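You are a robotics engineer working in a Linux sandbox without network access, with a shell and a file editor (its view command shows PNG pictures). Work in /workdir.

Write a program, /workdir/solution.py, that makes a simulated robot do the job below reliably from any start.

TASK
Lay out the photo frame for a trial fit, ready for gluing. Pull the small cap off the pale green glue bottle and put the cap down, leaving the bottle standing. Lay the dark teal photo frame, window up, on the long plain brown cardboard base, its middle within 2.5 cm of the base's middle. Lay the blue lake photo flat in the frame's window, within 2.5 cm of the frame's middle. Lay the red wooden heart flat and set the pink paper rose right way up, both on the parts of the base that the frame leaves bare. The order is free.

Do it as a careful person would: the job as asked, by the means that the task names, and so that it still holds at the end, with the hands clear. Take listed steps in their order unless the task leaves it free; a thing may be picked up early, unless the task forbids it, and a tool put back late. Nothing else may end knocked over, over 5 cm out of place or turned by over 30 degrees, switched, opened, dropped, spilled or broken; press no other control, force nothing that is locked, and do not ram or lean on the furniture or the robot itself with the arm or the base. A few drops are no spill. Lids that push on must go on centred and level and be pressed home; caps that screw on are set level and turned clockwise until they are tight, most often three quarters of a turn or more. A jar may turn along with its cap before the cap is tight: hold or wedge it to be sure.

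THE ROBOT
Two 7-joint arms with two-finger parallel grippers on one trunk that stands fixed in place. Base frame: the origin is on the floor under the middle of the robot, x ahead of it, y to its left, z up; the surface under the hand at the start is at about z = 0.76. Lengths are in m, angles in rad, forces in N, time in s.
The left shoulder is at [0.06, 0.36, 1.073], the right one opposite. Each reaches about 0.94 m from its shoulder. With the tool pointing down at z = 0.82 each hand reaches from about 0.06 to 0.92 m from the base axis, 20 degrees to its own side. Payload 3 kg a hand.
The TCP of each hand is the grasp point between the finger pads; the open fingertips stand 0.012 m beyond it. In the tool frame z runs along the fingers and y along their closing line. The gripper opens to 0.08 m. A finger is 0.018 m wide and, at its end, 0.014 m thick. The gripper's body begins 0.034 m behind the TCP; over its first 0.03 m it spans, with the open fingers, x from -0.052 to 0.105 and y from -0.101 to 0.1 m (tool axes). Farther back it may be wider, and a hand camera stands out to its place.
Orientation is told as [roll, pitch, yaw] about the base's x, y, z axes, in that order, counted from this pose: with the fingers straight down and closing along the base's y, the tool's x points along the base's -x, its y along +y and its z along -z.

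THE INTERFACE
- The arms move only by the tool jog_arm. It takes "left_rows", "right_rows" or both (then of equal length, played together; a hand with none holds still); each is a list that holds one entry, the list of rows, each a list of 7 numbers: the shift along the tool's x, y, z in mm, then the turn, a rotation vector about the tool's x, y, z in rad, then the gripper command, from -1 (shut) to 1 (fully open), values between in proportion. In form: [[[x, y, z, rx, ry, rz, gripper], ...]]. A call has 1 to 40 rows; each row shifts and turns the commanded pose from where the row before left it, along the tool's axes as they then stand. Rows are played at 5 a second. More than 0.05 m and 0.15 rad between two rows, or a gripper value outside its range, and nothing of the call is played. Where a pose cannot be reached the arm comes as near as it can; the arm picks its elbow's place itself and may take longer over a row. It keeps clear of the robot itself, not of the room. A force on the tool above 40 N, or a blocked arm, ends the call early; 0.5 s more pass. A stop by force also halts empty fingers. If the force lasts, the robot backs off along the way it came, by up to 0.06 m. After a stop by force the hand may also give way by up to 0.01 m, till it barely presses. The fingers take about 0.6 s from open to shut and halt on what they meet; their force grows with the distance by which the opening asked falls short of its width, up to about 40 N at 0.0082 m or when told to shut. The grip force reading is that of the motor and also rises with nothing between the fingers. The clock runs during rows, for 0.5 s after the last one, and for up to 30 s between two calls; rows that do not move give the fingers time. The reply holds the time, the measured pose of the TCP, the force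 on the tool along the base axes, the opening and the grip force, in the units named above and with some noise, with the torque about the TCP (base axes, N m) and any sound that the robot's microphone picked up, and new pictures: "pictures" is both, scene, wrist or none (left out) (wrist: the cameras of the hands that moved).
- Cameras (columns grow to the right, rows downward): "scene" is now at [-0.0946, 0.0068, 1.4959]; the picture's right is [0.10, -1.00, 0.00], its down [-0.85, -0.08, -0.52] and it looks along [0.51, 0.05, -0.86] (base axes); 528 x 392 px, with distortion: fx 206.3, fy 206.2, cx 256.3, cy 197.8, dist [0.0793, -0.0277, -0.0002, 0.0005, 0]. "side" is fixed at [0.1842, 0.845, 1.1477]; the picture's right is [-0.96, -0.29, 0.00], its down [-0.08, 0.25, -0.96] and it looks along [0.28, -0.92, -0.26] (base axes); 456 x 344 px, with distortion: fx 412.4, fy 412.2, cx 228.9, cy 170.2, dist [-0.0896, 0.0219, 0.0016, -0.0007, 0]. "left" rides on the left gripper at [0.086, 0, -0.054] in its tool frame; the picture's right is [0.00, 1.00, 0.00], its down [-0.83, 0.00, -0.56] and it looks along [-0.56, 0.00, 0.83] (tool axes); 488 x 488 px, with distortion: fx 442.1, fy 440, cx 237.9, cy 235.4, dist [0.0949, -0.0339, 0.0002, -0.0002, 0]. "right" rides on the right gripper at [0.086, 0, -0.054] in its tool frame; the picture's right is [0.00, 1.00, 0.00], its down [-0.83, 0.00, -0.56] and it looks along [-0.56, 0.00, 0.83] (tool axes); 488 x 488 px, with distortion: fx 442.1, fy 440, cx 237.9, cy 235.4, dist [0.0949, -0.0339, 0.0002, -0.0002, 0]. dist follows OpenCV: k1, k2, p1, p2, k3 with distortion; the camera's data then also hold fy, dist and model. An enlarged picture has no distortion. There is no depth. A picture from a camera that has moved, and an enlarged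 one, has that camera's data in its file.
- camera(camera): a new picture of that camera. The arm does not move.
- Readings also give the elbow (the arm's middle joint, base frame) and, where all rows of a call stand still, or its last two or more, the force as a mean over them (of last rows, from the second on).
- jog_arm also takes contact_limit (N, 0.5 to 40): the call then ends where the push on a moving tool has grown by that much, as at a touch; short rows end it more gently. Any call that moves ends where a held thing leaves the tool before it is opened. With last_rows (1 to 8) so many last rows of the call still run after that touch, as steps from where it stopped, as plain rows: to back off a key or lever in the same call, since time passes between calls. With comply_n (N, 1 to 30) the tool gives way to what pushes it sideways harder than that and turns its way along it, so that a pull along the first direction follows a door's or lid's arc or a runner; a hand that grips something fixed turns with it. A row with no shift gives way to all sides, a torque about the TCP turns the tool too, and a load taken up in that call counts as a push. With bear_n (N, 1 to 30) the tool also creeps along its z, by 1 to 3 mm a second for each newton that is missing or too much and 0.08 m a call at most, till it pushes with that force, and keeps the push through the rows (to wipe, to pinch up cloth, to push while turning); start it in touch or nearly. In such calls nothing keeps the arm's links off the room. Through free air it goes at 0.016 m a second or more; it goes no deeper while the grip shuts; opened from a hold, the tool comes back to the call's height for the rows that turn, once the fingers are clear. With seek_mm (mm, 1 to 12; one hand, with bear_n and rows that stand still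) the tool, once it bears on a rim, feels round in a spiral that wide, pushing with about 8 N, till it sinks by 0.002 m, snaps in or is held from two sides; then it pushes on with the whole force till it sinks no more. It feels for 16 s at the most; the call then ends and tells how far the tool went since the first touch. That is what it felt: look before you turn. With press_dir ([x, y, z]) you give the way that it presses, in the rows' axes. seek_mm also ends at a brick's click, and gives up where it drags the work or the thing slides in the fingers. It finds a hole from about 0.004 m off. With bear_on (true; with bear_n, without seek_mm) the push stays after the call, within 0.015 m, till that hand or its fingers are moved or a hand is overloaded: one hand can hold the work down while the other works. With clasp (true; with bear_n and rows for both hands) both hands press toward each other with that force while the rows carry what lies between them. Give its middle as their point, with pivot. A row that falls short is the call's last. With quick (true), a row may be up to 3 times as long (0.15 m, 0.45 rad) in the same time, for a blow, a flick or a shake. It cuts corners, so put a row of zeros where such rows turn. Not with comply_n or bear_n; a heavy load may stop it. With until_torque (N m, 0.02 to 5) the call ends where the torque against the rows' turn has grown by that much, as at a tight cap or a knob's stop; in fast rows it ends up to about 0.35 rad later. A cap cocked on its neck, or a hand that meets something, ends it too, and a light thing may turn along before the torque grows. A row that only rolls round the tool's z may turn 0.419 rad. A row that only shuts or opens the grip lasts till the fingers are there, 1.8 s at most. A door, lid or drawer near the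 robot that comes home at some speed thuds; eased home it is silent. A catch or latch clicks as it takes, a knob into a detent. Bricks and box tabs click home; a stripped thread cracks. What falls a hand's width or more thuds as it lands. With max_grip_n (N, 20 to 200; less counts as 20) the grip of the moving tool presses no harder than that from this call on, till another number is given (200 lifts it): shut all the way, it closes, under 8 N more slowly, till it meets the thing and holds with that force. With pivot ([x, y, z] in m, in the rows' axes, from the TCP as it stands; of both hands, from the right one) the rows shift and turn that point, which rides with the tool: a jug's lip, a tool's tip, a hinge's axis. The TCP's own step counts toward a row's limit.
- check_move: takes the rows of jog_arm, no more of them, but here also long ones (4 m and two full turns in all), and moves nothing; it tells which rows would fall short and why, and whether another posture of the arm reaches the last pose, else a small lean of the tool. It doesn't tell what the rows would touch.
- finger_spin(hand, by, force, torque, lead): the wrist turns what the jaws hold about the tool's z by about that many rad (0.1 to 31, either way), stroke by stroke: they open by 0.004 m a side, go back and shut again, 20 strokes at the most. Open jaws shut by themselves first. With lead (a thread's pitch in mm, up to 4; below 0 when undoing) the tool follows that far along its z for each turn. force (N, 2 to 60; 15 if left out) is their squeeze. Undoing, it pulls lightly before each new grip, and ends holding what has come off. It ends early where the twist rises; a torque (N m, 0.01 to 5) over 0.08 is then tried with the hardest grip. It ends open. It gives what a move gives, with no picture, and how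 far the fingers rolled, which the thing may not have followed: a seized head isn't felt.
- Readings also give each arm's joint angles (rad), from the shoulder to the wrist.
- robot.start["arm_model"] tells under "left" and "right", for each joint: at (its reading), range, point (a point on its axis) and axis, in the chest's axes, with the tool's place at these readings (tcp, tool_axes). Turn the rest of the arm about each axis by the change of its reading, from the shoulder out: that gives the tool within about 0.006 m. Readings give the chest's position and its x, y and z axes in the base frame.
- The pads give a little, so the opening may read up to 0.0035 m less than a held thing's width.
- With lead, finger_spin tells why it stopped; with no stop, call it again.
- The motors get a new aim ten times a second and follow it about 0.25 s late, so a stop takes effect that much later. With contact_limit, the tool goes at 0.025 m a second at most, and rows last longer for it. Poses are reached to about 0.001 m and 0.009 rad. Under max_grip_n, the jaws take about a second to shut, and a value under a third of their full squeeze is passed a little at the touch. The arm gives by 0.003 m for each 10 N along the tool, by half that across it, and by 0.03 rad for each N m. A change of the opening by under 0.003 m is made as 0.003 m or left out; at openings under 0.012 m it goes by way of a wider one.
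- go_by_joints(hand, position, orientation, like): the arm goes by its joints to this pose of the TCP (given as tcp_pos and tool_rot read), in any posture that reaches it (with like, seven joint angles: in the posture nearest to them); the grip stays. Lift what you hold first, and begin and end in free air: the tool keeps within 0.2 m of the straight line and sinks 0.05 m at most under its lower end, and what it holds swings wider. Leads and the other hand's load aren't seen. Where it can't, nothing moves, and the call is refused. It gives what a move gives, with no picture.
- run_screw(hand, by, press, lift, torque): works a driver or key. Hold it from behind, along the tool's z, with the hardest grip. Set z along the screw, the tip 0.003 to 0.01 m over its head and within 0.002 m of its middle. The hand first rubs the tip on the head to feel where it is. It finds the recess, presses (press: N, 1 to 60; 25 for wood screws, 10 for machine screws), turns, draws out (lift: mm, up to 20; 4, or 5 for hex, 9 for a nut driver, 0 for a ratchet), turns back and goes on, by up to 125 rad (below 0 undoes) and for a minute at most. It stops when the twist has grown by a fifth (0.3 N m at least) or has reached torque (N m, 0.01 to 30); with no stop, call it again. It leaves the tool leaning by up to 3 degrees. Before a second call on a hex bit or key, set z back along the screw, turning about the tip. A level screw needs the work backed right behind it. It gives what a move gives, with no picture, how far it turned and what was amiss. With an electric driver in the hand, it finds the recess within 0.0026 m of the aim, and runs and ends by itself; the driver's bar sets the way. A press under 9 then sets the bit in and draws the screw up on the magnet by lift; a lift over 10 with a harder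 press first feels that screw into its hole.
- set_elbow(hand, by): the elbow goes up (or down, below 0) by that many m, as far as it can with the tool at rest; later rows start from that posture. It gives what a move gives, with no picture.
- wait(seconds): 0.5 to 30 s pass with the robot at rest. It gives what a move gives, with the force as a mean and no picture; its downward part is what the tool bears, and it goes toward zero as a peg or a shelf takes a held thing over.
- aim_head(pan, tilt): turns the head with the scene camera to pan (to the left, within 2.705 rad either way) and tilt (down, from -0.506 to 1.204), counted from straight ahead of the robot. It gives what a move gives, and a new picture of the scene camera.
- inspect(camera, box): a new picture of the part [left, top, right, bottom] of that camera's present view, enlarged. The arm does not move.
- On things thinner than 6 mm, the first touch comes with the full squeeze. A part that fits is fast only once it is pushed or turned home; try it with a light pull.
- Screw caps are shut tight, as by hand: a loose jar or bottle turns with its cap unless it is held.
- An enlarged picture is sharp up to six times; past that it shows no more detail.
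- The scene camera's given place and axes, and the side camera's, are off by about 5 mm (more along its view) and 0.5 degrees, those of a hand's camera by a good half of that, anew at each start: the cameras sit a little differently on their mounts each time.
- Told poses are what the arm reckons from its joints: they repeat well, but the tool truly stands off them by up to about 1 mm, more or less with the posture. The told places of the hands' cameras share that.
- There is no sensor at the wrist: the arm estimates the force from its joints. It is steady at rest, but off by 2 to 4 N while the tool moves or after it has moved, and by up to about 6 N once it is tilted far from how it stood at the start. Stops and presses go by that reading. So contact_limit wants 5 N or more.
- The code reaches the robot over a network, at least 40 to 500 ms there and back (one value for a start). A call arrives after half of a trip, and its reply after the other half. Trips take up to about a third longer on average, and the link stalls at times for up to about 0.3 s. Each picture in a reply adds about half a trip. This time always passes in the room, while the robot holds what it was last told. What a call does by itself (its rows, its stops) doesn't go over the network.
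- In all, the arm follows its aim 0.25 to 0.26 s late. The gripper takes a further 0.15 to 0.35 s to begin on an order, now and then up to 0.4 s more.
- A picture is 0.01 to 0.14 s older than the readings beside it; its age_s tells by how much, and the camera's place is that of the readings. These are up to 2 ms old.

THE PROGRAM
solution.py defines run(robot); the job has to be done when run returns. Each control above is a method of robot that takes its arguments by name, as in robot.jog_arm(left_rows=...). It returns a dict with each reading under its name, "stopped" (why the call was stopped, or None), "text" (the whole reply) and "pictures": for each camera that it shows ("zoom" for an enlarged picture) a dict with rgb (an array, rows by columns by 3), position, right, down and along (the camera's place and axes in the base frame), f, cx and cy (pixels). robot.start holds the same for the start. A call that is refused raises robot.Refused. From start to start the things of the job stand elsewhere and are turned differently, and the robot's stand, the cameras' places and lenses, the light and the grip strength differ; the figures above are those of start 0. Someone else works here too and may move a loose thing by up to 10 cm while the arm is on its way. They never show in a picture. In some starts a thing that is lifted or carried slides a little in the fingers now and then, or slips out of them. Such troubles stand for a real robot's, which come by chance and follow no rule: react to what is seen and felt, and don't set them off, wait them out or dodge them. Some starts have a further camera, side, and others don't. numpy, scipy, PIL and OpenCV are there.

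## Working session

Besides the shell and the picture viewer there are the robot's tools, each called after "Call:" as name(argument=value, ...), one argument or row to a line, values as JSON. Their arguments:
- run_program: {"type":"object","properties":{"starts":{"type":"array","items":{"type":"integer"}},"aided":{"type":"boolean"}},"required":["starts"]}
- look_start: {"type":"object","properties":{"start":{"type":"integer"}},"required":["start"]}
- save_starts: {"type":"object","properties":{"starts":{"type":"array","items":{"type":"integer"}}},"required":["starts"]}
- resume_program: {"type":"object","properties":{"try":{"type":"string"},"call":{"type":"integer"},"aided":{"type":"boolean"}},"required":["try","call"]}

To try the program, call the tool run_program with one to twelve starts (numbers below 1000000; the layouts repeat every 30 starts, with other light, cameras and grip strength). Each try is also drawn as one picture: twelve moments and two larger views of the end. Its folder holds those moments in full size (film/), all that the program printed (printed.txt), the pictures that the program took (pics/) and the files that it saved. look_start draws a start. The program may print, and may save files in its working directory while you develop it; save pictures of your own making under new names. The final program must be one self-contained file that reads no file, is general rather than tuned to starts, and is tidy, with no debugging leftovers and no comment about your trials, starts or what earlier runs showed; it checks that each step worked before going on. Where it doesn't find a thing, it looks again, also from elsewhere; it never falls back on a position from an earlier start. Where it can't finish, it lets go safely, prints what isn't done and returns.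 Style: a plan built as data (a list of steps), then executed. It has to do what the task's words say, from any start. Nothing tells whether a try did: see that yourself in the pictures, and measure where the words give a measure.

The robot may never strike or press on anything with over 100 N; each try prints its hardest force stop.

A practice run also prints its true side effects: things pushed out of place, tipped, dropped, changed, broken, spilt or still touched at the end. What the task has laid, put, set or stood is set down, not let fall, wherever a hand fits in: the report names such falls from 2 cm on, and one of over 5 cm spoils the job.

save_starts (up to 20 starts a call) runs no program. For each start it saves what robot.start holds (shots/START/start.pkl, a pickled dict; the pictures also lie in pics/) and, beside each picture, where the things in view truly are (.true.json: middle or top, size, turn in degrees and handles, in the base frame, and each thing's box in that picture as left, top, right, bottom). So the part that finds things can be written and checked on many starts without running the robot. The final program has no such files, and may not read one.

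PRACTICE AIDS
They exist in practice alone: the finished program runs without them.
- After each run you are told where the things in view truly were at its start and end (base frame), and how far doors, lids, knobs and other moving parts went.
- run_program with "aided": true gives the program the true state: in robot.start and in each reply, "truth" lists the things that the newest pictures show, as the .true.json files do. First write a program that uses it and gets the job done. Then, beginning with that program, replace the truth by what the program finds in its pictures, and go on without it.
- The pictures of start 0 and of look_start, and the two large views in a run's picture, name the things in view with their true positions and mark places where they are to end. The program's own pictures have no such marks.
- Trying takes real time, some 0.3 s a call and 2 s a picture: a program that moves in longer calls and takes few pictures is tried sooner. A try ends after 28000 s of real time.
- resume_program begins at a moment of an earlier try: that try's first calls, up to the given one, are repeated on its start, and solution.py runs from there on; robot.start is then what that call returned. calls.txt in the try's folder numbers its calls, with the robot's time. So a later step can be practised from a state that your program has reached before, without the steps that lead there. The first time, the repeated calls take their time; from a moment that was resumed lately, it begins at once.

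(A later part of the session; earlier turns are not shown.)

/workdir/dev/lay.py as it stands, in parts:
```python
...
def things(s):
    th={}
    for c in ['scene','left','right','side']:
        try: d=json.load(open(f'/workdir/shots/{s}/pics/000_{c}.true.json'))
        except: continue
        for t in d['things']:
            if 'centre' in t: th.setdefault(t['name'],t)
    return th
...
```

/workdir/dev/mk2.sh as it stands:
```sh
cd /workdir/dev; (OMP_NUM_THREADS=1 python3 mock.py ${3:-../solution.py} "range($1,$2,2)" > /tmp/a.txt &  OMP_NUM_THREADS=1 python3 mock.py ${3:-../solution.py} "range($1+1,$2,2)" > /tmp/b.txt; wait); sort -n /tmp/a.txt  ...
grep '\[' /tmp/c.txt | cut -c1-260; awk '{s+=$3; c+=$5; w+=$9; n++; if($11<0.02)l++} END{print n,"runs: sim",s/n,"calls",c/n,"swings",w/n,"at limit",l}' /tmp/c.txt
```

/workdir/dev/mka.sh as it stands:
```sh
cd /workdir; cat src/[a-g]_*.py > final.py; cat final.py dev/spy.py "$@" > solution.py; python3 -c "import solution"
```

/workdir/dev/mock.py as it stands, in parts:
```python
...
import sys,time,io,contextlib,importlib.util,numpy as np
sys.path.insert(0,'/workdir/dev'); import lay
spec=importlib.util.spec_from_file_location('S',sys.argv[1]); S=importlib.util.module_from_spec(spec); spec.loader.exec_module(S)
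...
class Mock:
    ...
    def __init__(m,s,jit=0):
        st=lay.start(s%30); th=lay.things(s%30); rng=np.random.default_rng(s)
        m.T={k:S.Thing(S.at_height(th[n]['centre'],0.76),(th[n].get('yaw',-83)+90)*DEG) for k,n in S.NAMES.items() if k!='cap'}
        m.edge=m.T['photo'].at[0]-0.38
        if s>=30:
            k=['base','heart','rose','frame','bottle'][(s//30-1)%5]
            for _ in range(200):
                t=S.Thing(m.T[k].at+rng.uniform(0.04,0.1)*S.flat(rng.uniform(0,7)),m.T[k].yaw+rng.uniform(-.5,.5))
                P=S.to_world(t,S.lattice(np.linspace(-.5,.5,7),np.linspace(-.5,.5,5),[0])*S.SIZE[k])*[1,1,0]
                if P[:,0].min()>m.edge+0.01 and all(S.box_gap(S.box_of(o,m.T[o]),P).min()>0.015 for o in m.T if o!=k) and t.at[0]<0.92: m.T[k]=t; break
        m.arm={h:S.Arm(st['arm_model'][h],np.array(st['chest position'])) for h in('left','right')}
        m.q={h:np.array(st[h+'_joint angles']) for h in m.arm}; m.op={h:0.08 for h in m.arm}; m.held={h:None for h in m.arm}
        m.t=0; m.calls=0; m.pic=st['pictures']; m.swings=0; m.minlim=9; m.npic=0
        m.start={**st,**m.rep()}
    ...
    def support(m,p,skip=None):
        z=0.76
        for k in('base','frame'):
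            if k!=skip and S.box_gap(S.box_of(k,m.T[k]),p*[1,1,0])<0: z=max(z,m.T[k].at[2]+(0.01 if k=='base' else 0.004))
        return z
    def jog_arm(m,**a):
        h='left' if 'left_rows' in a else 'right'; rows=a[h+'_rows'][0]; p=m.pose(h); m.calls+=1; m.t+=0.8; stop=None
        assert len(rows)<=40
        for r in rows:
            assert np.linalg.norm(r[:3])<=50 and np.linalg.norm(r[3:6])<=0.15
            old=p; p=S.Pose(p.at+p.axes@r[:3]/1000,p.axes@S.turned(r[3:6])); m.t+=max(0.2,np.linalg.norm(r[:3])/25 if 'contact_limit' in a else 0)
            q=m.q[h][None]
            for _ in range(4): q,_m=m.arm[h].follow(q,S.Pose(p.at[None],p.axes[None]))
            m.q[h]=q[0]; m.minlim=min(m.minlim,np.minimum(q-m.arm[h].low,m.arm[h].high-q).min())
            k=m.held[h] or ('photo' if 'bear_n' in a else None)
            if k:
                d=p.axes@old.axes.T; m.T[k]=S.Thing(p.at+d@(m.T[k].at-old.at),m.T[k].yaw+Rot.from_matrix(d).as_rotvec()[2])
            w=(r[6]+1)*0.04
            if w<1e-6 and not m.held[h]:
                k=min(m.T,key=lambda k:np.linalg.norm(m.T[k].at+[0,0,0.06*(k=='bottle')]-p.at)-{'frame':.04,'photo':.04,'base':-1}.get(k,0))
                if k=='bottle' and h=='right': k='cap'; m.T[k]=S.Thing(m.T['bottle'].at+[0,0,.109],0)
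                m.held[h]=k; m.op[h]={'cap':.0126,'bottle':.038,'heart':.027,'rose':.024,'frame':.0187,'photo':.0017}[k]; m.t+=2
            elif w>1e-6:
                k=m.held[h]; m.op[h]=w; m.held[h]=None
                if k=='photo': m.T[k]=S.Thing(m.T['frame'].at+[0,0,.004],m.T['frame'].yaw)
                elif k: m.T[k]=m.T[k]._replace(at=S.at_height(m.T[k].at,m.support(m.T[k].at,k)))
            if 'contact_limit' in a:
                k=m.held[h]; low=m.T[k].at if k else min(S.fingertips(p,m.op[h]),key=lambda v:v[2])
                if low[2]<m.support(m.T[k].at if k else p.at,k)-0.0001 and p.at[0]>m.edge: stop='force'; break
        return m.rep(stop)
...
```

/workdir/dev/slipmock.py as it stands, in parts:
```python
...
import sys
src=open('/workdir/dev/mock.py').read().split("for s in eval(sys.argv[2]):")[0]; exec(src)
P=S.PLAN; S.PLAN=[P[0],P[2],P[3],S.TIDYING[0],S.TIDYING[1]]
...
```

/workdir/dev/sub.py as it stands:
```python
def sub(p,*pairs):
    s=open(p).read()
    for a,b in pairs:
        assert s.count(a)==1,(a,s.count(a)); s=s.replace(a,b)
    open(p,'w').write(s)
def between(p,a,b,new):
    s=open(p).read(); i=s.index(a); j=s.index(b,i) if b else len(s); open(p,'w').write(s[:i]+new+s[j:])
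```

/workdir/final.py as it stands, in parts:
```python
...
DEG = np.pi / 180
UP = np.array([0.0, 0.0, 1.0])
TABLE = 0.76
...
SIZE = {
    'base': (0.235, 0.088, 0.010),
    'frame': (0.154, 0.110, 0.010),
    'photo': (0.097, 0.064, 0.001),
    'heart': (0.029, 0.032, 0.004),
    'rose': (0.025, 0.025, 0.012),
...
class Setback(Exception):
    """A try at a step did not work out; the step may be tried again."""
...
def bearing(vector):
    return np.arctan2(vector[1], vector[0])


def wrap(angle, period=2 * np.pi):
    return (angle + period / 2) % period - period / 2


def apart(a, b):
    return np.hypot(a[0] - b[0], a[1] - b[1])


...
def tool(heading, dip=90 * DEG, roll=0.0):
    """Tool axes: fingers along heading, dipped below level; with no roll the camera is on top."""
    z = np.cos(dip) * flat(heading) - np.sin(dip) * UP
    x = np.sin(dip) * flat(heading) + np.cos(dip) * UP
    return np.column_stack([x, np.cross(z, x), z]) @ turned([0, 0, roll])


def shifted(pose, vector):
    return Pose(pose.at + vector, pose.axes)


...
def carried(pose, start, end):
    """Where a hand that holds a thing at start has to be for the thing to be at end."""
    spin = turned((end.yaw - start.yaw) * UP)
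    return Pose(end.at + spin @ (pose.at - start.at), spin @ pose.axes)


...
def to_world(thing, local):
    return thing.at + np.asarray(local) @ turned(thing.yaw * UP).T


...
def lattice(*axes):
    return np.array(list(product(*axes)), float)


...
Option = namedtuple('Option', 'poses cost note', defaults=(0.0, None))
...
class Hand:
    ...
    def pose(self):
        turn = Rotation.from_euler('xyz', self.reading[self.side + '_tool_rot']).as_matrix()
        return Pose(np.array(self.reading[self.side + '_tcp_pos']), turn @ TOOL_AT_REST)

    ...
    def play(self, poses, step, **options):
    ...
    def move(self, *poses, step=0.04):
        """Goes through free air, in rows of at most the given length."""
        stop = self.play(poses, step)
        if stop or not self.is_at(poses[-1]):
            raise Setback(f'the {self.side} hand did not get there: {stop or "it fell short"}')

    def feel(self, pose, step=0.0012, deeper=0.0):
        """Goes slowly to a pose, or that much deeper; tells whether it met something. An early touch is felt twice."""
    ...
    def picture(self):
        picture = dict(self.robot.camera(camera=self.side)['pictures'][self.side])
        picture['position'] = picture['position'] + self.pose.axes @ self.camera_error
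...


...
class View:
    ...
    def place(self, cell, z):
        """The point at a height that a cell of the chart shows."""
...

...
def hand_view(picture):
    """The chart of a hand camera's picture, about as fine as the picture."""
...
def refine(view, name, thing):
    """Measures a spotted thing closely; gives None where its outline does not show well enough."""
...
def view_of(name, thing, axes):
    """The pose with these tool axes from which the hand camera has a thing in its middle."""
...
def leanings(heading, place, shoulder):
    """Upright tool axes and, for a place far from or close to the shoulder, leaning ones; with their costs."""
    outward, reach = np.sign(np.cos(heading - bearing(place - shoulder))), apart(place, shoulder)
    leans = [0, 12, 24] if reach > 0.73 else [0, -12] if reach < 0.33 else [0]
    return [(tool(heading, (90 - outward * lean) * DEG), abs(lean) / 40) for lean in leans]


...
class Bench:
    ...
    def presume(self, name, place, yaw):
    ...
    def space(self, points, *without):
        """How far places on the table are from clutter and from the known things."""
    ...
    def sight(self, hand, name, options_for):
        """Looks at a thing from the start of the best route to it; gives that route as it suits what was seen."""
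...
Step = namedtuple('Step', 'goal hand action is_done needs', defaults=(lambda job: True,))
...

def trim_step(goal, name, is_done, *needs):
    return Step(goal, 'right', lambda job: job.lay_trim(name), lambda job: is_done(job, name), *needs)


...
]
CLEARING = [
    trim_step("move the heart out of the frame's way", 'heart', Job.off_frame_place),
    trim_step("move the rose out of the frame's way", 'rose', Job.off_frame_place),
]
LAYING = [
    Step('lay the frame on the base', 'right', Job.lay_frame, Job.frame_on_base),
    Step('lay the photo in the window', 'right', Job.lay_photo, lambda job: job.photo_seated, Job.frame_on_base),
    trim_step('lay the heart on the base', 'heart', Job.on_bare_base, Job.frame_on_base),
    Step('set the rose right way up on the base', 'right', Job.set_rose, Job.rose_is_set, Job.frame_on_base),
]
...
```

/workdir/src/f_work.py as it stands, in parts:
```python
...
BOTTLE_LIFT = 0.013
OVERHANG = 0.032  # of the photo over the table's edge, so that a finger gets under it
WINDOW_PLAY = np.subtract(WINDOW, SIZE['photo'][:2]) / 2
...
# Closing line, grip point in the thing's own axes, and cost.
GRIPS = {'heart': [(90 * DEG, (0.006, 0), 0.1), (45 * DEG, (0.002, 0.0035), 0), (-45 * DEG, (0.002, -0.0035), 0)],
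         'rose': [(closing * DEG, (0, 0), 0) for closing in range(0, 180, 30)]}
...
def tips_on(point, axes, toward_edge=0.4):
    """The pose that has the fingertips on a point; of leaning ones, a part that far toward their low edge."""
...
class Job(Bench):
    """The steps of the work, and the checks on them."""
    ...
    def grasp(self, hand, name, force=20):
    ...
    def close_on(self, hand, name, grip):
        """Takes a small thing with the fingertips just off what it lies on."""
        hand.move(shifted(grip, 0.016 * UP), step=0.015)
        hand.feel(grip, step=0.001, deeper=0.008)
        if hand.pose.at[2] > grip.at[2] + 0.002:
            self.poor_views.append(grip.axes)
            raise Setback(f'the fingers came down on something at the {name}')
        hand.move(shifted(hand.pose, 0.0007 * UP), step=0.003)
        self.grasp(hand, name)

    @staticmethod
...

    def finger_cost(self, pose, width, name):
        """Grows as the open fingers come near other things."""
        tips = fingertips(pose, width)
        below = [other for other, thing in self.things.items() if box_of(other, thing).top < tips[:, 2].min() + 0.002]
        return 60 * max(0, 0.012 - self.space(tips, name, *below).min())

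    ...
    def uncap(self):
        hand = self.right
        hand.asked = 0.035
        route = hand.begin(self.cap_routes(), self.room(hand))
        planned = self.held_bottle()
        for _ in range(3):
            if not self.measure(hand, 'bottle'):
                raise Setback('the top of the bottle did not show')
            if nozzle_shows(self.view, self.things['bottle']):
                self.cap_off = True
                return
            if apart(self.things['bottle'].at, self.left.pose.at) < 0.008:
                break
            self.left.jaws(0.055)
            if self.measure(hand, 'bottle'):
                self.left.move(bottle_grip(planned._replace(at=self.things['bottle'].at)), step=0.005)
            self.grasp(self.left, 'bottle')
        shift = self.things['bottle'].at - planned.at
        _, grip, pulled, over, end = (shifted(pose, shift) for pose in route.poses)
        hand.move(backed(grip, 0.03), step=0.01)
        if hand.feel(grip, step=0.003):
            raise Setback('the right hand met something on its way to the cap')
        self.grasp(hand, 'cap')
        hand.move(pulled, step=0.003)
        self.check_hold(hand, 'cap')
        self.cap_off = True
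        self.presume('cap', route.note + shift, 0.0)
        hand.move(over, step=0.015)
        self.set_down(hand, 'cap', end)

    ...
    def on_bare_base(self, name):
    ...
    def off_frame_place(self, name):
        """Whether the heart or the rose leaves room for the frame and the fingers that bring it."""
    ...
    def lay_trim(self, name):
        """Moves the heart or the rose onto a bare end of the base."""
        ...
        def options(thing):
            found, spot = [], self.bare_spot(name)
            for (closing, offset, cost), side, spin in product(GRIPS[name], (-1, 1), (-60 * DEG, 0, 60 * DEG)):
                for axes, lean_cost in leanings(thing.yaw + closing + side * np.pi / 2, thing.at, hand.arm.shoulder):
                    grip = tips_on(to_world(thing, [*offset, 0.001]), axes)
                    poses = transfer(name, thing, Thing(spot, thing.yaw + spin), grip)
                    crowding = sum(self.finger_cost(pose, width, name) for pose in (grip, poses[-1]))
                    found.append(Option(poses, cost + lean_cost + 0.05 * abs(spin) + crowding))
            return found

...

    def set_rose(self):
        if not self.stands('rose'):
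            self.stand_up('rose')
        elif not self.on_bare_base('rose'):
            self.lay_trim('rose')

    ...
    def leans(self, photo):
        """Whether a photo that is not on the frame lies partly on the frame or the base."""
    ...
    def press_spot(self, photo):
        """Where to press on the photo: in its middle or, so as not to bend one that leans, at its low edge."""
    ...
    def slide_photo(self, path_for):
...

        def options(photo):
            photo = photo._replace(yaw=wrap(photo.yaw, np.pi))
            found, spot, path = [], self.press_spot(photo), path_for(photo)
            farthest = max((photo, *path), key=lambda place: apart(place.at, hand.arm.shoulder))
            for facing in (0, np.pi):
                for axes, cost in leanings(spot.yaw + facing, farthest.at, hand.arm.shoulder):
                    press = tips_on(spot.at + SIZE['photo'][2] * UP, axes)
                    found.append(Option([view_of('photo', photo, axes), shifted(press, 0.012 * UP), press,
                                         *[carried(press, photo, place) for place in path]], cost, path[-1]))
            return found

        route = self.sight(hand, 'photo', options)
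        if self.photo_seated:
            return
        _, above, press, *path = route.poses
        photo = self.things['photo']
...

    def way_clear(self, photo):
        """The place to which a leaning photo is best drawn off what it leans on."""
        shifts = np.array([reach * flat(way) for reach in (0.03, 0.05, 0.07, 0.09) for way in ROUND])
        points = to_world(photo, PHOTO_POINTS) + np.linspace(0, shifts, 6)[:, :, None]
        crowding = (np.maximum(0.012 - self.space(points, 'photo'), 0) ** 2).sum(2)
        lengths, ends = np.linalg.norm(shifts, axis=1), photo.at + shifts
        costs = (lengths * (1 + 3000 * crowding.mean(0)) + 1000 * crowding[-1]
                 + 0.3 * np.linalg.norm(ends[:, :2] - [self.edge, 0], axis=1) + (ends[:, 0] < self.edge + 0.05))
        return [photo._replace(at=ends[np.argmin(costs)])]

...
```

```bash
cd /workdir; cat dev/shots.py; sed -n '/^PATCH/,/^def refine/p' src/d_vision.py | head -150
```

```text
import sys,pickle,cv2,numpy as np
sys.path.insert(0,'/workdir')
from mont import mont
def load(run):
    S=pickle.load(open(f'/workdir/runs/{run}/shots.pkl','rb'))
    for s in S: s['pic']['rgb']=cv2.imdecode(s['png'],1); s['run']=run
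    return S
def lab(s):
    im=s['pic']['rgb'].copy(); cv2.putText(im,f"{s['run'][:3]}/{s['run'][9:]} {s['call']} {s['tag']}",(5,24),0,0.8,(255,255,0),2); return im
if __name__=='__main__':
    ims=[]
    for a in sys.argv[3:]:
        run,*sel=a.split(':'); 
        for s in load(run):
            if not sel or s['tag'] in sel or str(s['call']) in sel or s['cam'] in sel: ims.append(lab(s))
    mont(ims,int(sys.argv[1]),'/tmp/m.png',float(sys.argv[2]))
PATCH = {'heart': (0.027, 0.031), 'rose': (0.023, 0.026), 'bottle': (0.022, 0.029), 'cap': (0.014, 0.017)}
LEAST_SCORE = {'base': 0.45, 'frame': 0.5, 'photo': 0.35, 'heart': 0.55, 'rose': 0.5, 'bottle': 0.35, 'cap': 0.5}

# How much of each side of a rectangle shows, its seen size over its true size, and how far it is out of shape.
Outline = namedtuple('Outline', 'thing sides scale strain')


def ramp(values, none, full):
    return np.clip((values - none) / (full - none), 0, 1)


def smooth(layer, cells):
    return cv2.blur(cv2.blur(layer.astype(np.float32), (int(cells) | 1,) * 2), (int(cells) | 1,) * 2)


# How much a colour looks like each thing: log red and blue against green, and log green, all against the table's.
LOOKS = {
    'frame': lambda red, blue, light: ramp(red, -0.1, -0.22) * ramp(blue - red, 0.15, 0.28) * ramp(light, -0.55, -0.85),
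    'base': lambda red, blue, light: (ramp(red - blue, 0.14, 0.26) * ramp(blue, -0.06, -0.14) * ramp(red, -0.02, 0.04)
                                      * ramp(red, 0.4, 0.3) * ramp(light, -1.1, -0.8)),
    'photo': lambda red, blue, light: (ramp(blue - red, 0.08, 0.24) * ramp(light + blue, -1.0, -0.75)
                                       - ramp(blue, -0.15, -0.3)),
    'heart': lambda red, blue, light: ramp(red, 0.3, 0.55) * ramp(blue, -0.12, 0.0),
    'rose': lambda red, blue, light: (ramp(red, 0.08, 0.18) * ramp(blue, -0.1, -0.02)
                                      * np.maximum(ramp(red - blue, 0.02, 0.1), ramp(light, -0.6, -0.35))),
    'bottle': lambda red, blue, light: (ramp(red, 0.0, 0.06) * ramp(blue, 0.02, 0.08) * ramp(red - blue, 0.16, 0.08)
                                        * ramp(light, -0.4, -0.8)),
    'cap': lambda red, blue, light: ramp(red, -0.01, -0.05) * ramp(red + blue, -0.05, -0.12),
}


def pixels_of(picture, points):
    """Columns and rows at which a picture shows points."""
    local = (points - picture['position']) @ np.array([picture['right'], picture['down'], picture['along']]).T
    x, y = (local[..., k] / np.maximum(local[..., 2], 0.001) for k in (0, 1))
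    k1, k2, p1, p2, k3 = picture.get('dist', np.zeros(5))
    square = np.minimum(x * x + y * y, 2.5)
    radial = 1 + square * (k1 + square * (k2 + square * k3))
    return (picture['cx'] + picture['f'] * (x * radial + 2 * p1 * x * y + p2 * (square + 2 * x * x)),
            picture['cy'] + picture.get('fy', picture['f']) * (y * radial + p1 * (square + 2 * y * y) + 2 * p2 * x * y))


def rectangle(size, count=12, part=0.84):
    """Points along the ends and the long sides of a level rectangle, their outward normals and their tangents."""
    normals = np.repeat([[1, 0, 0], [-1, 0, 0], [0, 1, 0], [0, -1, 0]], count, axis=0)
    tangents = np.cross(UP, normals)
    along = np.tile(np.linspace(-part / 2, part / 2, count), 4)[:, None]
    return (normals / 2 + along * tangents) * [*size, 0], normals, tangents


class View:
    """Pictures from one place, redrawn as a square-celled chart of the table's plane."""

    def __init__(self, pictures, middle, span, step, lowest=np.inf):
        self.eye, self.step = pictures[0]['position'], step
        self.origin = np.asarray(middle[:2]) - span / 2
        cells = np.arange(int(span / step)) * step
        self.places = np.stack(np.broadcast_arrays(self.origin[0] + cells[:, None], self.origin[1] + cells, TABLE), -1)
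        total, weights = 0, 0
        for picture in pictures:
            height, width = picture['rgb'].shape[:2]
            column, row = (values.astype(np.float32) for values in pixels_of(picture, self.places))
            last = min(height - 1, picture['cy'] + lowest * picture['f'])
            weight = np.maximum(np.min([column, width - 1 - column, row, last - row], axis=0), 0)
            colours = cv2.GaussianBlur(picture['rgb'].astype(np.float32), (0, 0), 0.8)
            total = total + weight[..., None] * np.log(cv2.remap(colours, column, row, cv2.INTER_LINEAR) + 8)
            weights = weights + weight
        self.seen = weights > 0
        self.logs = total / np.maximum(weights, 1e-6)[..., None]
        self.tint = None

    def balance(self, edge):
        """Tells colours apart from that of the bare table nearby, which changes with the light."""
        tint = self.logs - self.logs[..., 1:2] * np.float32([1, 0, 1])
        tint = tint[..., [0, 2, 1]]
        table = self.seen & (self.places[..., 0] > edge + 0.005) & (self.places[..., 0] < edge + 0.75)
        table = table if table.sum() > 1000 else self.seen
        low, high = np.percentile(tint[table][:, 2], [65, 95])
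        white = np.median(tint[table & (tint[..., 2] >= low) & (tint[..., 2] <= high)], axis=0)
        self.tint = tint - white
        for _ in range(3):
            bare = table & (np.abs(self.tint[..., :2]).max(-1) < 0.05) & (self.tint[..., 2] > -0.35)
            shading = smooth((tint - white) * bare[..., None], 90) / (smooth(bare, 90) + 0.01)[..., None]
            self.tint = tint - white - shading
        return self

    def like(self, name):
        return (LOOKS[name](*np.moveaxis(self.tint, -1, 0)) * self.seen).astype(np.float32)

    def scale(self, z):
        """How much larger things at a height are drawn on the chart."""
        return (self.eye[2] - TABLE) / (self.eye[2] - z)

    def place(self, cell, z):
        """The point at a height that a cell of the chart shows."""
        drawn = self.origin + self.step * np.asarray(cell)
        return at_height(self.eye[:2] + (drawn - self.eye[:2]) / self.scale(z), z)

    def at_level(self, z):
        """The points at a height that all the cells show."""
        return self.eye + (self.places - self.eye) / self.scale(z)

    def sample(self, layer, points, outside=np.nan):
        """What a layer of the chart holds where it shows points."""
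        drawn = self.eye[:2] + (points[..., :2] - self.eye[:2]) * self.scale(points[..., 2:])
        cells = np.moveaxis((drawn - self.origin) / self.step, -1, 0)
        return ndimage.map_coordinates(layer.astype(np.float32), cells, order=1, cval=outside)

    def covered(self, box, margin):
        """The cells that show a box, or come within a margin of it."""
        levels = np.linspace(box.top, TABLE, int((box.top - TABLE) / 0.015) + 2)
        return np.any([box_gap(box, self.at_level(z)) < margin for z in levels], axis=0)

    def best_rectangle(self, layers, allowed, size, z, rate, fineness):
        """Tries a level rectangle at every yaw and allowed cell; gives the best score, and its middle and yaw.

        The layers are shrunk till it is about fineness cells wide and turned so that it lies along their columns.
        """
        extent = np.array(size) * self.scale(z) / self.step
        count = int(len(allowed) * min(1, fineness / extent[1]))
        shrink = len(allowed) / count
        layers = np.dstack([*layers, allowed]).astype(np.float32)
        layers = cv2.resize(layers, (count, count), interpolation=cv2.INTER_AREA)
        best = -1.0, self.eye, 0.0
        for yaw in np.linspace(0, np.pi, int(1.8 * max(fineness, 17)), endpoint=False):
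            warp = cv2.getRotationMatrix2D((count / 2, count / 2), -yaw / DEG, 1) + [0, 0, count // 4]
            spun = cv2.warpAffine(layers, warp, (count * 3 // 2,) * 2)
            score = np.where(spun[..., -1] > 0.5, rate(spun[..., :-1], *(extent / shrink).round().astype(int)), -1)
            row, column = np.unravel_index(np.argmax(score), score.shape)
            if score[row, column] > best[0]:
                cell = (cv2.invertAffineTransform(warp) @ [column, row, 1])[::-1]
                best = score[row, column], self.place((cell + 0.5) * shrink - 0.5, z), yaw
        return best

    def snap(self, layer, guess, size, depth=0.0, reach=0.006, shear=False):
        """Fits a level rectangle, with shear if need be, to the line where a layer falls off.

        A solid one of some depth shows its lower edge on the sides that face the camera.
        """
        outline, normals, tangents = rectangle(size)
        turning, growing = -(outline * tangents).sum(1), np.abs(normals[:, :2]) / 2
        levers = np.column_stack([normals[:, :2], turning, growing, shear * turning * normals[:, 0] ** 2])
        layer = np.where(self.seen, layer, np.nan)
        for reach in (reach, 0.6 * reach, 0.5 * reach):
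            facing = ((to_local(guess, self.eye) - outline) * normals).sum(1) > 0
            offsets = np.arange(-reach - 0.001, reach + 0.00101, 0.00025)
            local = ((outline - depth * facing[:, None] * UP)[:, None, None]
                     + offsets[:, None, None] * normals[:, None, None]
                     + np.linspace(-0.003, 0.003, 7)[:, None] * tangents[:, None, None])
            profile = self.sample(layer, to_world(guess, local)).mean(2)
```

```bash
cd /workdir; python3 dev/shots.py 2 1.2 038_start5:32 038_start5:34 038_start18:192 038_start18:194
```

```text
(no output)
```

View /tmp/m.png

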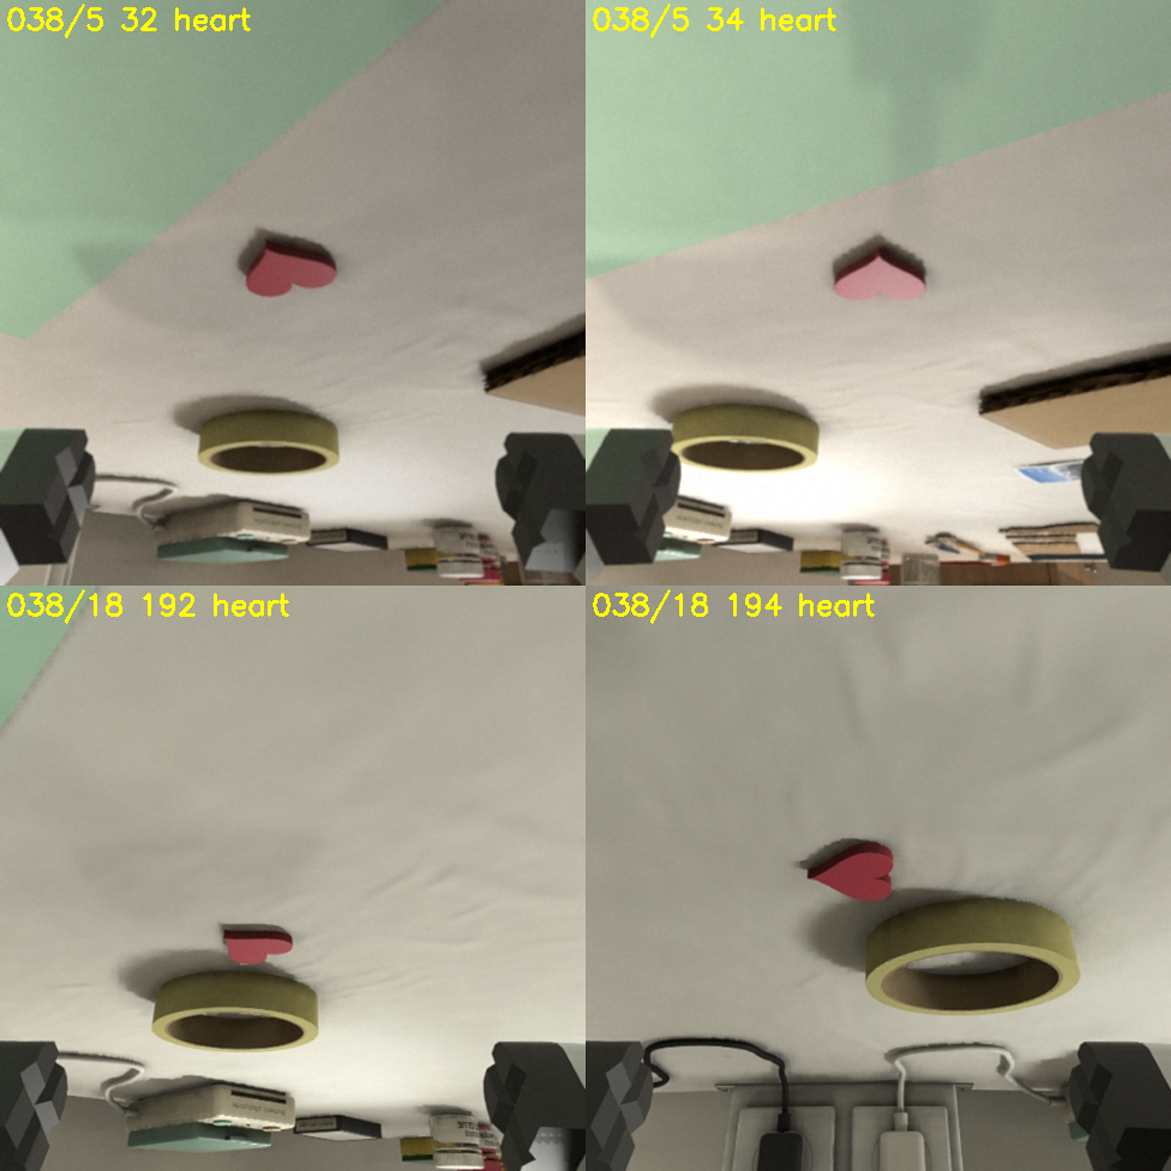

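```bash
cd /workdir; grep -h " see .* heart " runs/02[6-9]*/log.txt runs/03[0-7]*/log.txt | awk '{print $4}' | sort -n | uniq -c | tr '\n' ';'; echo; grep " see .* heart 0.[567]" runs/02[6-9]*/log.txt runs/03[0-7]*/log.txt | head -40; sed -n '/^def spot/,/^def refine/p' src/d_vision.py;  sed -n '/^def refine/,/^def window_outline/p' src/d_vision.py
```

```text
      1 0.62;      1 0.76;      1 0.78;      1 0.83;      2 0.86;     27 0.87;     29 0.88;     38 0.89;     32 0.90;     12 0.91;     15 0.92;     28 0.93;      8 0.94;      6 0.95;      2 0.96;
runs/026_start83/log.txt: see 125 heart 0.78 [ 0.4883 -0.0212  0.77  ] 39.0 
runs/033_start70/log.txt: see 150 heart 0.62 [ 0.8142 -0.2976  0.76  ] 342.0 
runs/033_start71/log.txt: see 169 heart 0.76 [ 0.7969 -0.1825  0.76  ] 243.0 
def spot_patch(view, name, allowed, z):
    """Finds a small thing by the size of its patch of colour."""
    found = [(0.0, None)]
    height = COLLAR_HEIGHT if name == 'bottle' else SIZE[name][2] / 2
    for spur in (0, NOZZLE_WIDTH) if name == 'bottle' else (0,):
        for middle, sides in view.patches(view.like(name) * allowed, z + height, spur):
            score = np.prod(np.minimum(sides / PATCH[name], PATCH[name] / sides))
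            thing = Thing(at_height(middle, z), 0.0)
            around = middle + lattice(*[np.linspace(-0.008, 0.008, 7)] * 2, [0])
            if name == 'rose':
                score *= np.percentile(view.sample(view.tint[..., 0], around, 0), 70) < 0.55  # paler than the heart
            elif name == 'bottle' and score > LEAST_SCORE[name]:
                green_body = view.sample(view.like('cap'), around - 0.025 * UP, 0).mean()
                score *= ramp(green_body, 0.05, 0.25) * (nozzle_shows(view, thing) == bool(spur))
            found.append((score, thing))
    return max(found, key=lambda item: item[0])


def spot(view, name, allowed, z, cover=()):
    """Where a thing that lies at about a height is best seen among the allowed cells: a score, and the thing."""
    known = view.seen
    for box in cover:
        known = known & ~view.covered(box, 0.002)
    if name in PATCH:
        return spot_patch(view, name, allowed & known, z)
    size = PHOTO_PRINT if name == 'photo' else SIZE[name][:2]
    rate, fineness = (margined, 38) if name == 'photo' and view.step < 0.0015 else (filled, 18)
    layers = [view.like(name) * known, known, view.logs[..., 0]]
    score, middle, yaw = view.best_rectangle(layers, allowed, size, z + SIZE[name][2], rate, fineness)
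    return score, Thing(at_height(middle, z), yaw)


def print_outline(view, photo, shear=False):
    top = photo._replace(at=photo.at + SIZE['photo'][2] * UP)
    return view.snap(-view.logs[..., 0], top, PHOTO_PRINT, reach=0.004, shear=shear)


def refine(view, name, thing):
def refine(view, name, thing):
    """Measures a spotted thing closely; gives None where its outline does not show well enough."""
    z, height = thing.at[2], SIZE[name][2]
    if name in SHAPES:
        evidence, points, (shape, centre) = view.like(name), MILLIMETRE_GRID + height / 2 * UP, SHAPES[name]
        guesses = [Thing(thing.at - centre * flat(yaw), yaw) for yaw in np.arange(0, 360, 3) * DEG]
        misfits = [np.abs(view.sample(evidence, to_world(guess, points), 0) - shape(points)).sum() for guess in guesses]
        return guesses[np.argmin(misfits)]
    if name in PATCH:
        return thing
    if name == 'photo':
        outline = print_outline(view, thing)
        if outline.sides[:2].max() < 0.6 or outline.sides[2:].min() < 0.65:
            return None
    else:
        top = thing._replace(at=thing.at + height * UP)
        outline = view.snap(view.like(name), top, SIZE[name][:2], height, reach=0.008)
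    return Thing(at_height(outline.thing.at, z), outline.thing.yaw)


def window_outline(view, frame):
```

```bash
cd /workdir; cat > /tmp/ed.py <<'E'
import sys; sys.path.insert(0,'/workdir/dev')
from sub import *
sub('src/e_job.py',
('''    leans = [0, 12, 24] if reach > 0.73 else [0, -12] if reach < 0.33 else [0]
    return [(tool(heading, (90 - outward * lean) * DEG), abs(lean) / 40) for lean in leans]
''','''    leans = [12, 24, 36] if reach > 0.84 else [0, 12, 24] if reach > 0.73 else [0] if reach > 0.33 else [0, -12]
    return [(tool(heading, (90 - outward * lean) * DEG), abs(lean) / 40 + max(-outward * lean, 0) / 60)
            for lean in leans]
'''),
('''    """Upright tool axes and, for a place far from or close to the shoulder, leaning ones; with their costs."""
''','''    """Tool axes that reach a place, with their costs: leaning is dear, the more so if it slants the camera's view."""
'''))
sub('src/f_work.py',
('''OVERHANG = 0.032''','''EASY_REACH = 0.785  # from the shoulder; farther out the fingers lean so much that they may ride over the heart
OVERHANG = 0.032'''),
('''        """Takes a small thing with the fingertips just off what it lies on."""
        hand.move(shifted(grip, 0.016 * UP), step=0.015)
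        hand.feel(grip, step=0.001, deeper=0.008)
        if hand.pose.at[2] > grip.at[2] + 0.002:
            self.poor_views.append(grip.axes)
            raise Setback(f'the fingers came down on something at the {name}')
        hand.move(shifted(hand.pose, 0.0007 * UP), step=0.003)
        self.grasp(hand, name)
''','''        """Takes a small thing with the fingertips just off what it lies on; a grip that fails is shunned next time."""
        hand.move(shifted(grip, 0.016 * UP), step=0.015)
        hand.feel(grip, step=0.001, deeper=0.008)
        self.poor_views.append(grip.axes)
        if hand.pose.at[2] > grip.at[2] + 0.002:
            raise Setback(f'the fingers came down on something at the {name}')
        hand.move(shifted(hand.pose, 0.0007 * UP), step=0.003)
        self.grasp(hand, name)
        self.poor_views.pop()
'''),
('''    def finger_cost(self''','''    def slide_routes(self, name, thing, spot, path):
        """Ways to press on a spot of a flat thing with both fingertips and slide the thing along a path."""
        routes, shoulder = [], self.right.arm.shoulder
        farthest = max((thing, *path), key=lambda place: apart(place.at, shoulder))
        for facing in (0, np.pi):
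            for axes, cost in leanings(spot.yaw + facing, farthest.at, shoulder):
                press = tips_on(spot.at + SIZE[name][2] * UP, axes)
                routes.append(Option([view_of(name, thing, axes), shifted(press, 0.012 * UP), press,
                                      *[carried(press, thing, place) for place in path]], cost, path[-1]))
        return routes

    def touch(self, name, route, width):
        hand, (_, above, press, *_) = self.right, route.poses
        hand.asked = width
        hand.move(shifted(above, 0.02 * UP), above, step=0.02)
        if not hand.feel(press, step=0.001, deeper=self.things[name].at[2] - TABLE + 0.008):
            raise Setback(f'the fingers did not meet the {name}')

    def slide(self, name, route):
        hand, (_, _, press, *path) = self.right, route.poses
        hand.play([shifted(pose, (hand.pose.at[2] - press.at[2]) * UP) for pose in path], 0.008, bear_n=5)
        self.presume(name, *route.note)
        hand.play([shifted(hand.pose, 0.035 * UP)], 0.01)

    def finger_cost(self'''),
('''                    grip = tips_on(to_world(thing, [*offset, 0.001]), axes)
''','''                    grip = tips_on(to_world(thing, [*offset, 0.001]), axes, 0.8 if name == 'heart' else 0.4)
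'''),
('''    def set_rose(self):''','''    def way_nearer(self, heart):
        """The place to which a far heart slides clear of other things, and where the fingers have room to take it."""
        ends = heart.at + lattice(*[np.linspace(-0.14, 0.14, 15)] * 2, [0])
        room = self.space(np.linspace(heart.at, ends, 10), 'heart')
        stretch = np.maximum(np.linalg.norm((ends - self.right.arm.shoulder)[:, :2], axis=1) - EASY_REACH + 0.04, 0)
        costs = (5 * np.maximum(0.028 - room, 0).sum(0) + np.maximum(0.045 - room[-1], 0) + stretch
                 + 0.2 * np.linalg.norm(ends - heart.at, axis=1))
        return [heart._replace(at=ends[np.argmin(costs)])]

    def heart_is_far(self):
        heart = self.things.get('heart')
        return bool(heart) and heart.at[2] == TABLE and apart(heart.at, self.right.arm.shoulder) > EASY_REACH

    def lay_heart(self):
        """Lays the heart on the base; a far one is first slid nearer."""
        def options(heart):
            spot = heart._replace(yaw=bearing(heart.at - self.right.arm.shoulder))
            return self.slide_routes('heart', heart, spot, self.way_nearer(heart))

        route = self.sight(self.right, 'heart', options) if self.heart_is_far() else None
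        if route and self.heart_is_far():
            self.touch('heart', route, 0.004)
            if self.right.pose.at[2] < route.poses[2].at[2] - SIZE['heart'][2] / 2:
                raise Setback('the heart is no longer where it was seen')
            self.slide('heart', route)
        self.lay_trim('heart')

    def set_rose(self):'''),
("(90 * DEG, (0.006, 0), 0.1)","(90 * DEG, (0.0055, 0), 0.1)"),
)
between('src/f_work.py','''        hand = self.right

        def options(photo):
            photo = photo._replace(yaw=wrap''','    def way_clear','''        def options(photo):
            photo = photo._replace(yaw=wrap(photo.yaw, np.pi))
            return self.slide_routes('photo', photo, self.press_spot(photo), path_for(photo))

        route = self.sight(self.right, 'photo', options)
        if self.photo_seated:
            return
        photo = self.things['photo']
        self.touch('photo', route, 0.024)
        lies_flat = photo.at[2] == TABLE and not self.leans(photo)
        if lies_flat and not refine(hand_view(self.right.picture()), 'photo', photo):
            raise Setback('the photo is no longer where it was seen')
        self.slide('photo', route)

''')
sub('src/g_plan.py',
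('''def trim_step(goal, name, is_done, *needs):
    return Step(goal, 'right', lambda job: job.lay_trim(name), lambda job: is_done(job, name), *needs)
''','''def clearing_step(name):
    return Step(f"move the {name} out of the frame's way", 'right', lambda job: job.lay_trim(name),
                lambda job: job.off_frame_place(name))
'''),
('''CLEARING = [
    trim_step("move the heart out of the frame's way", 'heart', Job.off_frame_place),
    trim_step("move the rose out of the frame's way", 'rose', Job.off_frame_place),
]
''','''CLEARING = [clearing_step('heart'), clearing_step('rose')]
'''),
('''    trim_step('lay the heart on the base', 'heart', Job.on_bare_base, Job.frame_on_base),
''','''    Step('lay the heart on the base', 'right', Job.lay_heart, lambda job: job.on_bare_base('heart'), Job.frame_on_base),
'''))
sub('dev/mock.py',
("k=m.held[h] or ('photo' if 'bear_n' in a else None)","k=m.held[h] or (min(('photo','heart'),key=lambda k:S.apart(m.T[k].at,p.at)) if 'bear_n' in a else None)"),
("if low[2]<m.support(m.T[k].at if k else p.at,k)-0.0001 and","if low[2]<m.support(m.T[k].at if k else p.at,k)-0.0001+0.004*(not k and m.op[h]<0.01 and S.apart(m.T['heart'].at,p.at)<0.03) and"),
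("        m.arm={h:","""        if s>=1000:
            d=m.T['heart'].at-[0.06,-0.36,0.76]; m.T['heart']=m.T['heart']._replace(at=[0.06,-0.36,0.76]+d/np.linalg.norm(d)*(0.82+0.02*((s-1020)//30)),yaw=rng.uniform(-3,3))
        m.arm={h:"""),
("        if s>=30:","        if 30<=s<1000:"))
E
python3 /tmp/ed.py; sh dev/mka.sh; awk 'length>120' final.py; time sh dev/mk2.sh 0 30
```

```text
30 runs: sim 301.533 calls 204.733 swings 4.4 at limit 3
real	1m13.301s
user	2m15.844s
sys	0m5.838s
```

```bash
cd /workdir; time sh dev/mk2.sh 1020 1200
```

```text
Still running in the background as job /tmp/bash_jobs.1000/a75d2c40612d (pid 11810).
```

```bash
cat /tmp/bash_jobs.1000/a75d2c40612d/rc; cat /tmp/bash_jobs.1000/a75d2c40612d/stdout | cut -c1-200; wc -l /tmp/a.txt /tmp/b.txt; ps aux | grep mock | head
```

```text
   65 /tmp/a.txt
   65 /tmp/b.txt
  130 total
agent    12048  0.0  0.0   4320  2632 ?        S    01:59   0:00 grep mockcat: /tmp/bash_jobs.1000/a75d2c40612d/rc: No such file or directory
```

```bash
kill -- -$(cat /tmp/bash_jobs.1000/a75d2c40612d/pid); sort -n /tmp/a.txt /tmp/b.txt | cut -c1-170 | awk '{k=int(($1-1020)/30); n[k]++; if($0~/\[/){b[k]++; print}} END{for(k in n) print "reach",0.82+0.02*k,n[k],b[k]}'
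```

```text
1112 sim 332s calls 243 pics 86 swings 7 lim 0.25 cpu 8s ['Trying to lay the heart on the base: there was no good view of the heart.']
1113 sim 296s calls 185 pics 58 swings 5 lim 0.03 cpu 8s ['Trying to lay the heart on the base: there was no good view of the heart.']
1135 sim 345s calls 221 pics 70 swings 5 lim 0.03 cpu 198s ['Trying to lay the heart on the base: there was no good view of the heart.', 'Trying to lay the heart on the b
1140 sim 345s calls 200 pics 58 swings 7 lim 0.08 cpu 210s ['Trying to lay the heart on the base: there was no good view of the heart.', 'Trying to lay the heart on the b
1141 sim 384s calls 260 pics 90 swings 6 lim 0.15 cpu 215s ['Trying to lay the heart on the base: there was no good view of the heart.', 'Trying to lay the heart on the b
1142 sim 390s calls 291 pics 106 swings 5 lim 0.29 cpu 239s ['Trying to lay the heart on the base: there was no good view of the heart.', 'Trying to lay the heart on the 
1143 sim 354s calls 236 pics 78 swings 5 lim 0.03 cpu 202s ['Trying to lay the heart on the base: there was no good view of the heart.', 'Trying to lay the heart on the b
1144 sim 385s calls 257 pics 88 swings 6 lim 0.18 cpu 203s ['Trying to lay the heart on the base: there was no good view of the heart.', 'Trying to lay the heart on the b
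1145 sim 371s calls 244 pics 82 swings 5 lim 0.35 cpu 245s ['Trying to lay the heart on the base: there was no good view of the heart.', 'Trying to lay the heart on the b
1146 sim 379s calls 260 pics 86 swings 12 lim 0.00 cpu 242s ['Trying to lay the heart on the base: there was no good view of the heart.', 'Trying to lay the heart on the 
1147 sim 373s calls 242 pics 82 swings 4 lim 0.28 cpu 220s ['Trying to lay the heart on the base: there was no good view of the heart.', 'Trying to lay the heart on the b
1148 sim 365s calls 256 pics 90 swings 3 lim 0.29 cpu 239s ['Trying to lay the heart on the base: there was no good view of the heart.', 'Trying to lay the heart on the b
1149 sim 389s calls 278 pics 98 swings 6 lim 0.06 cpu 229s ['Trying to lay the heart on the base: there was no good view of the heart.', 'Trying to lay the heart on the b
reach 0.82 30 
reach 0.84 30 
reach 0.86 30 
reach 0.88 30 3
reach 0.9 10 10
```

```bash
cd /workdir; printf '\n\nPLAN=PLAN[:2]+CLEARING+2*[LAYING[0],LAYING[2]]\n' > dev/exp_short.py; sh dev/mka.sh dev/exp_short.py
```

```text
(no output)
```

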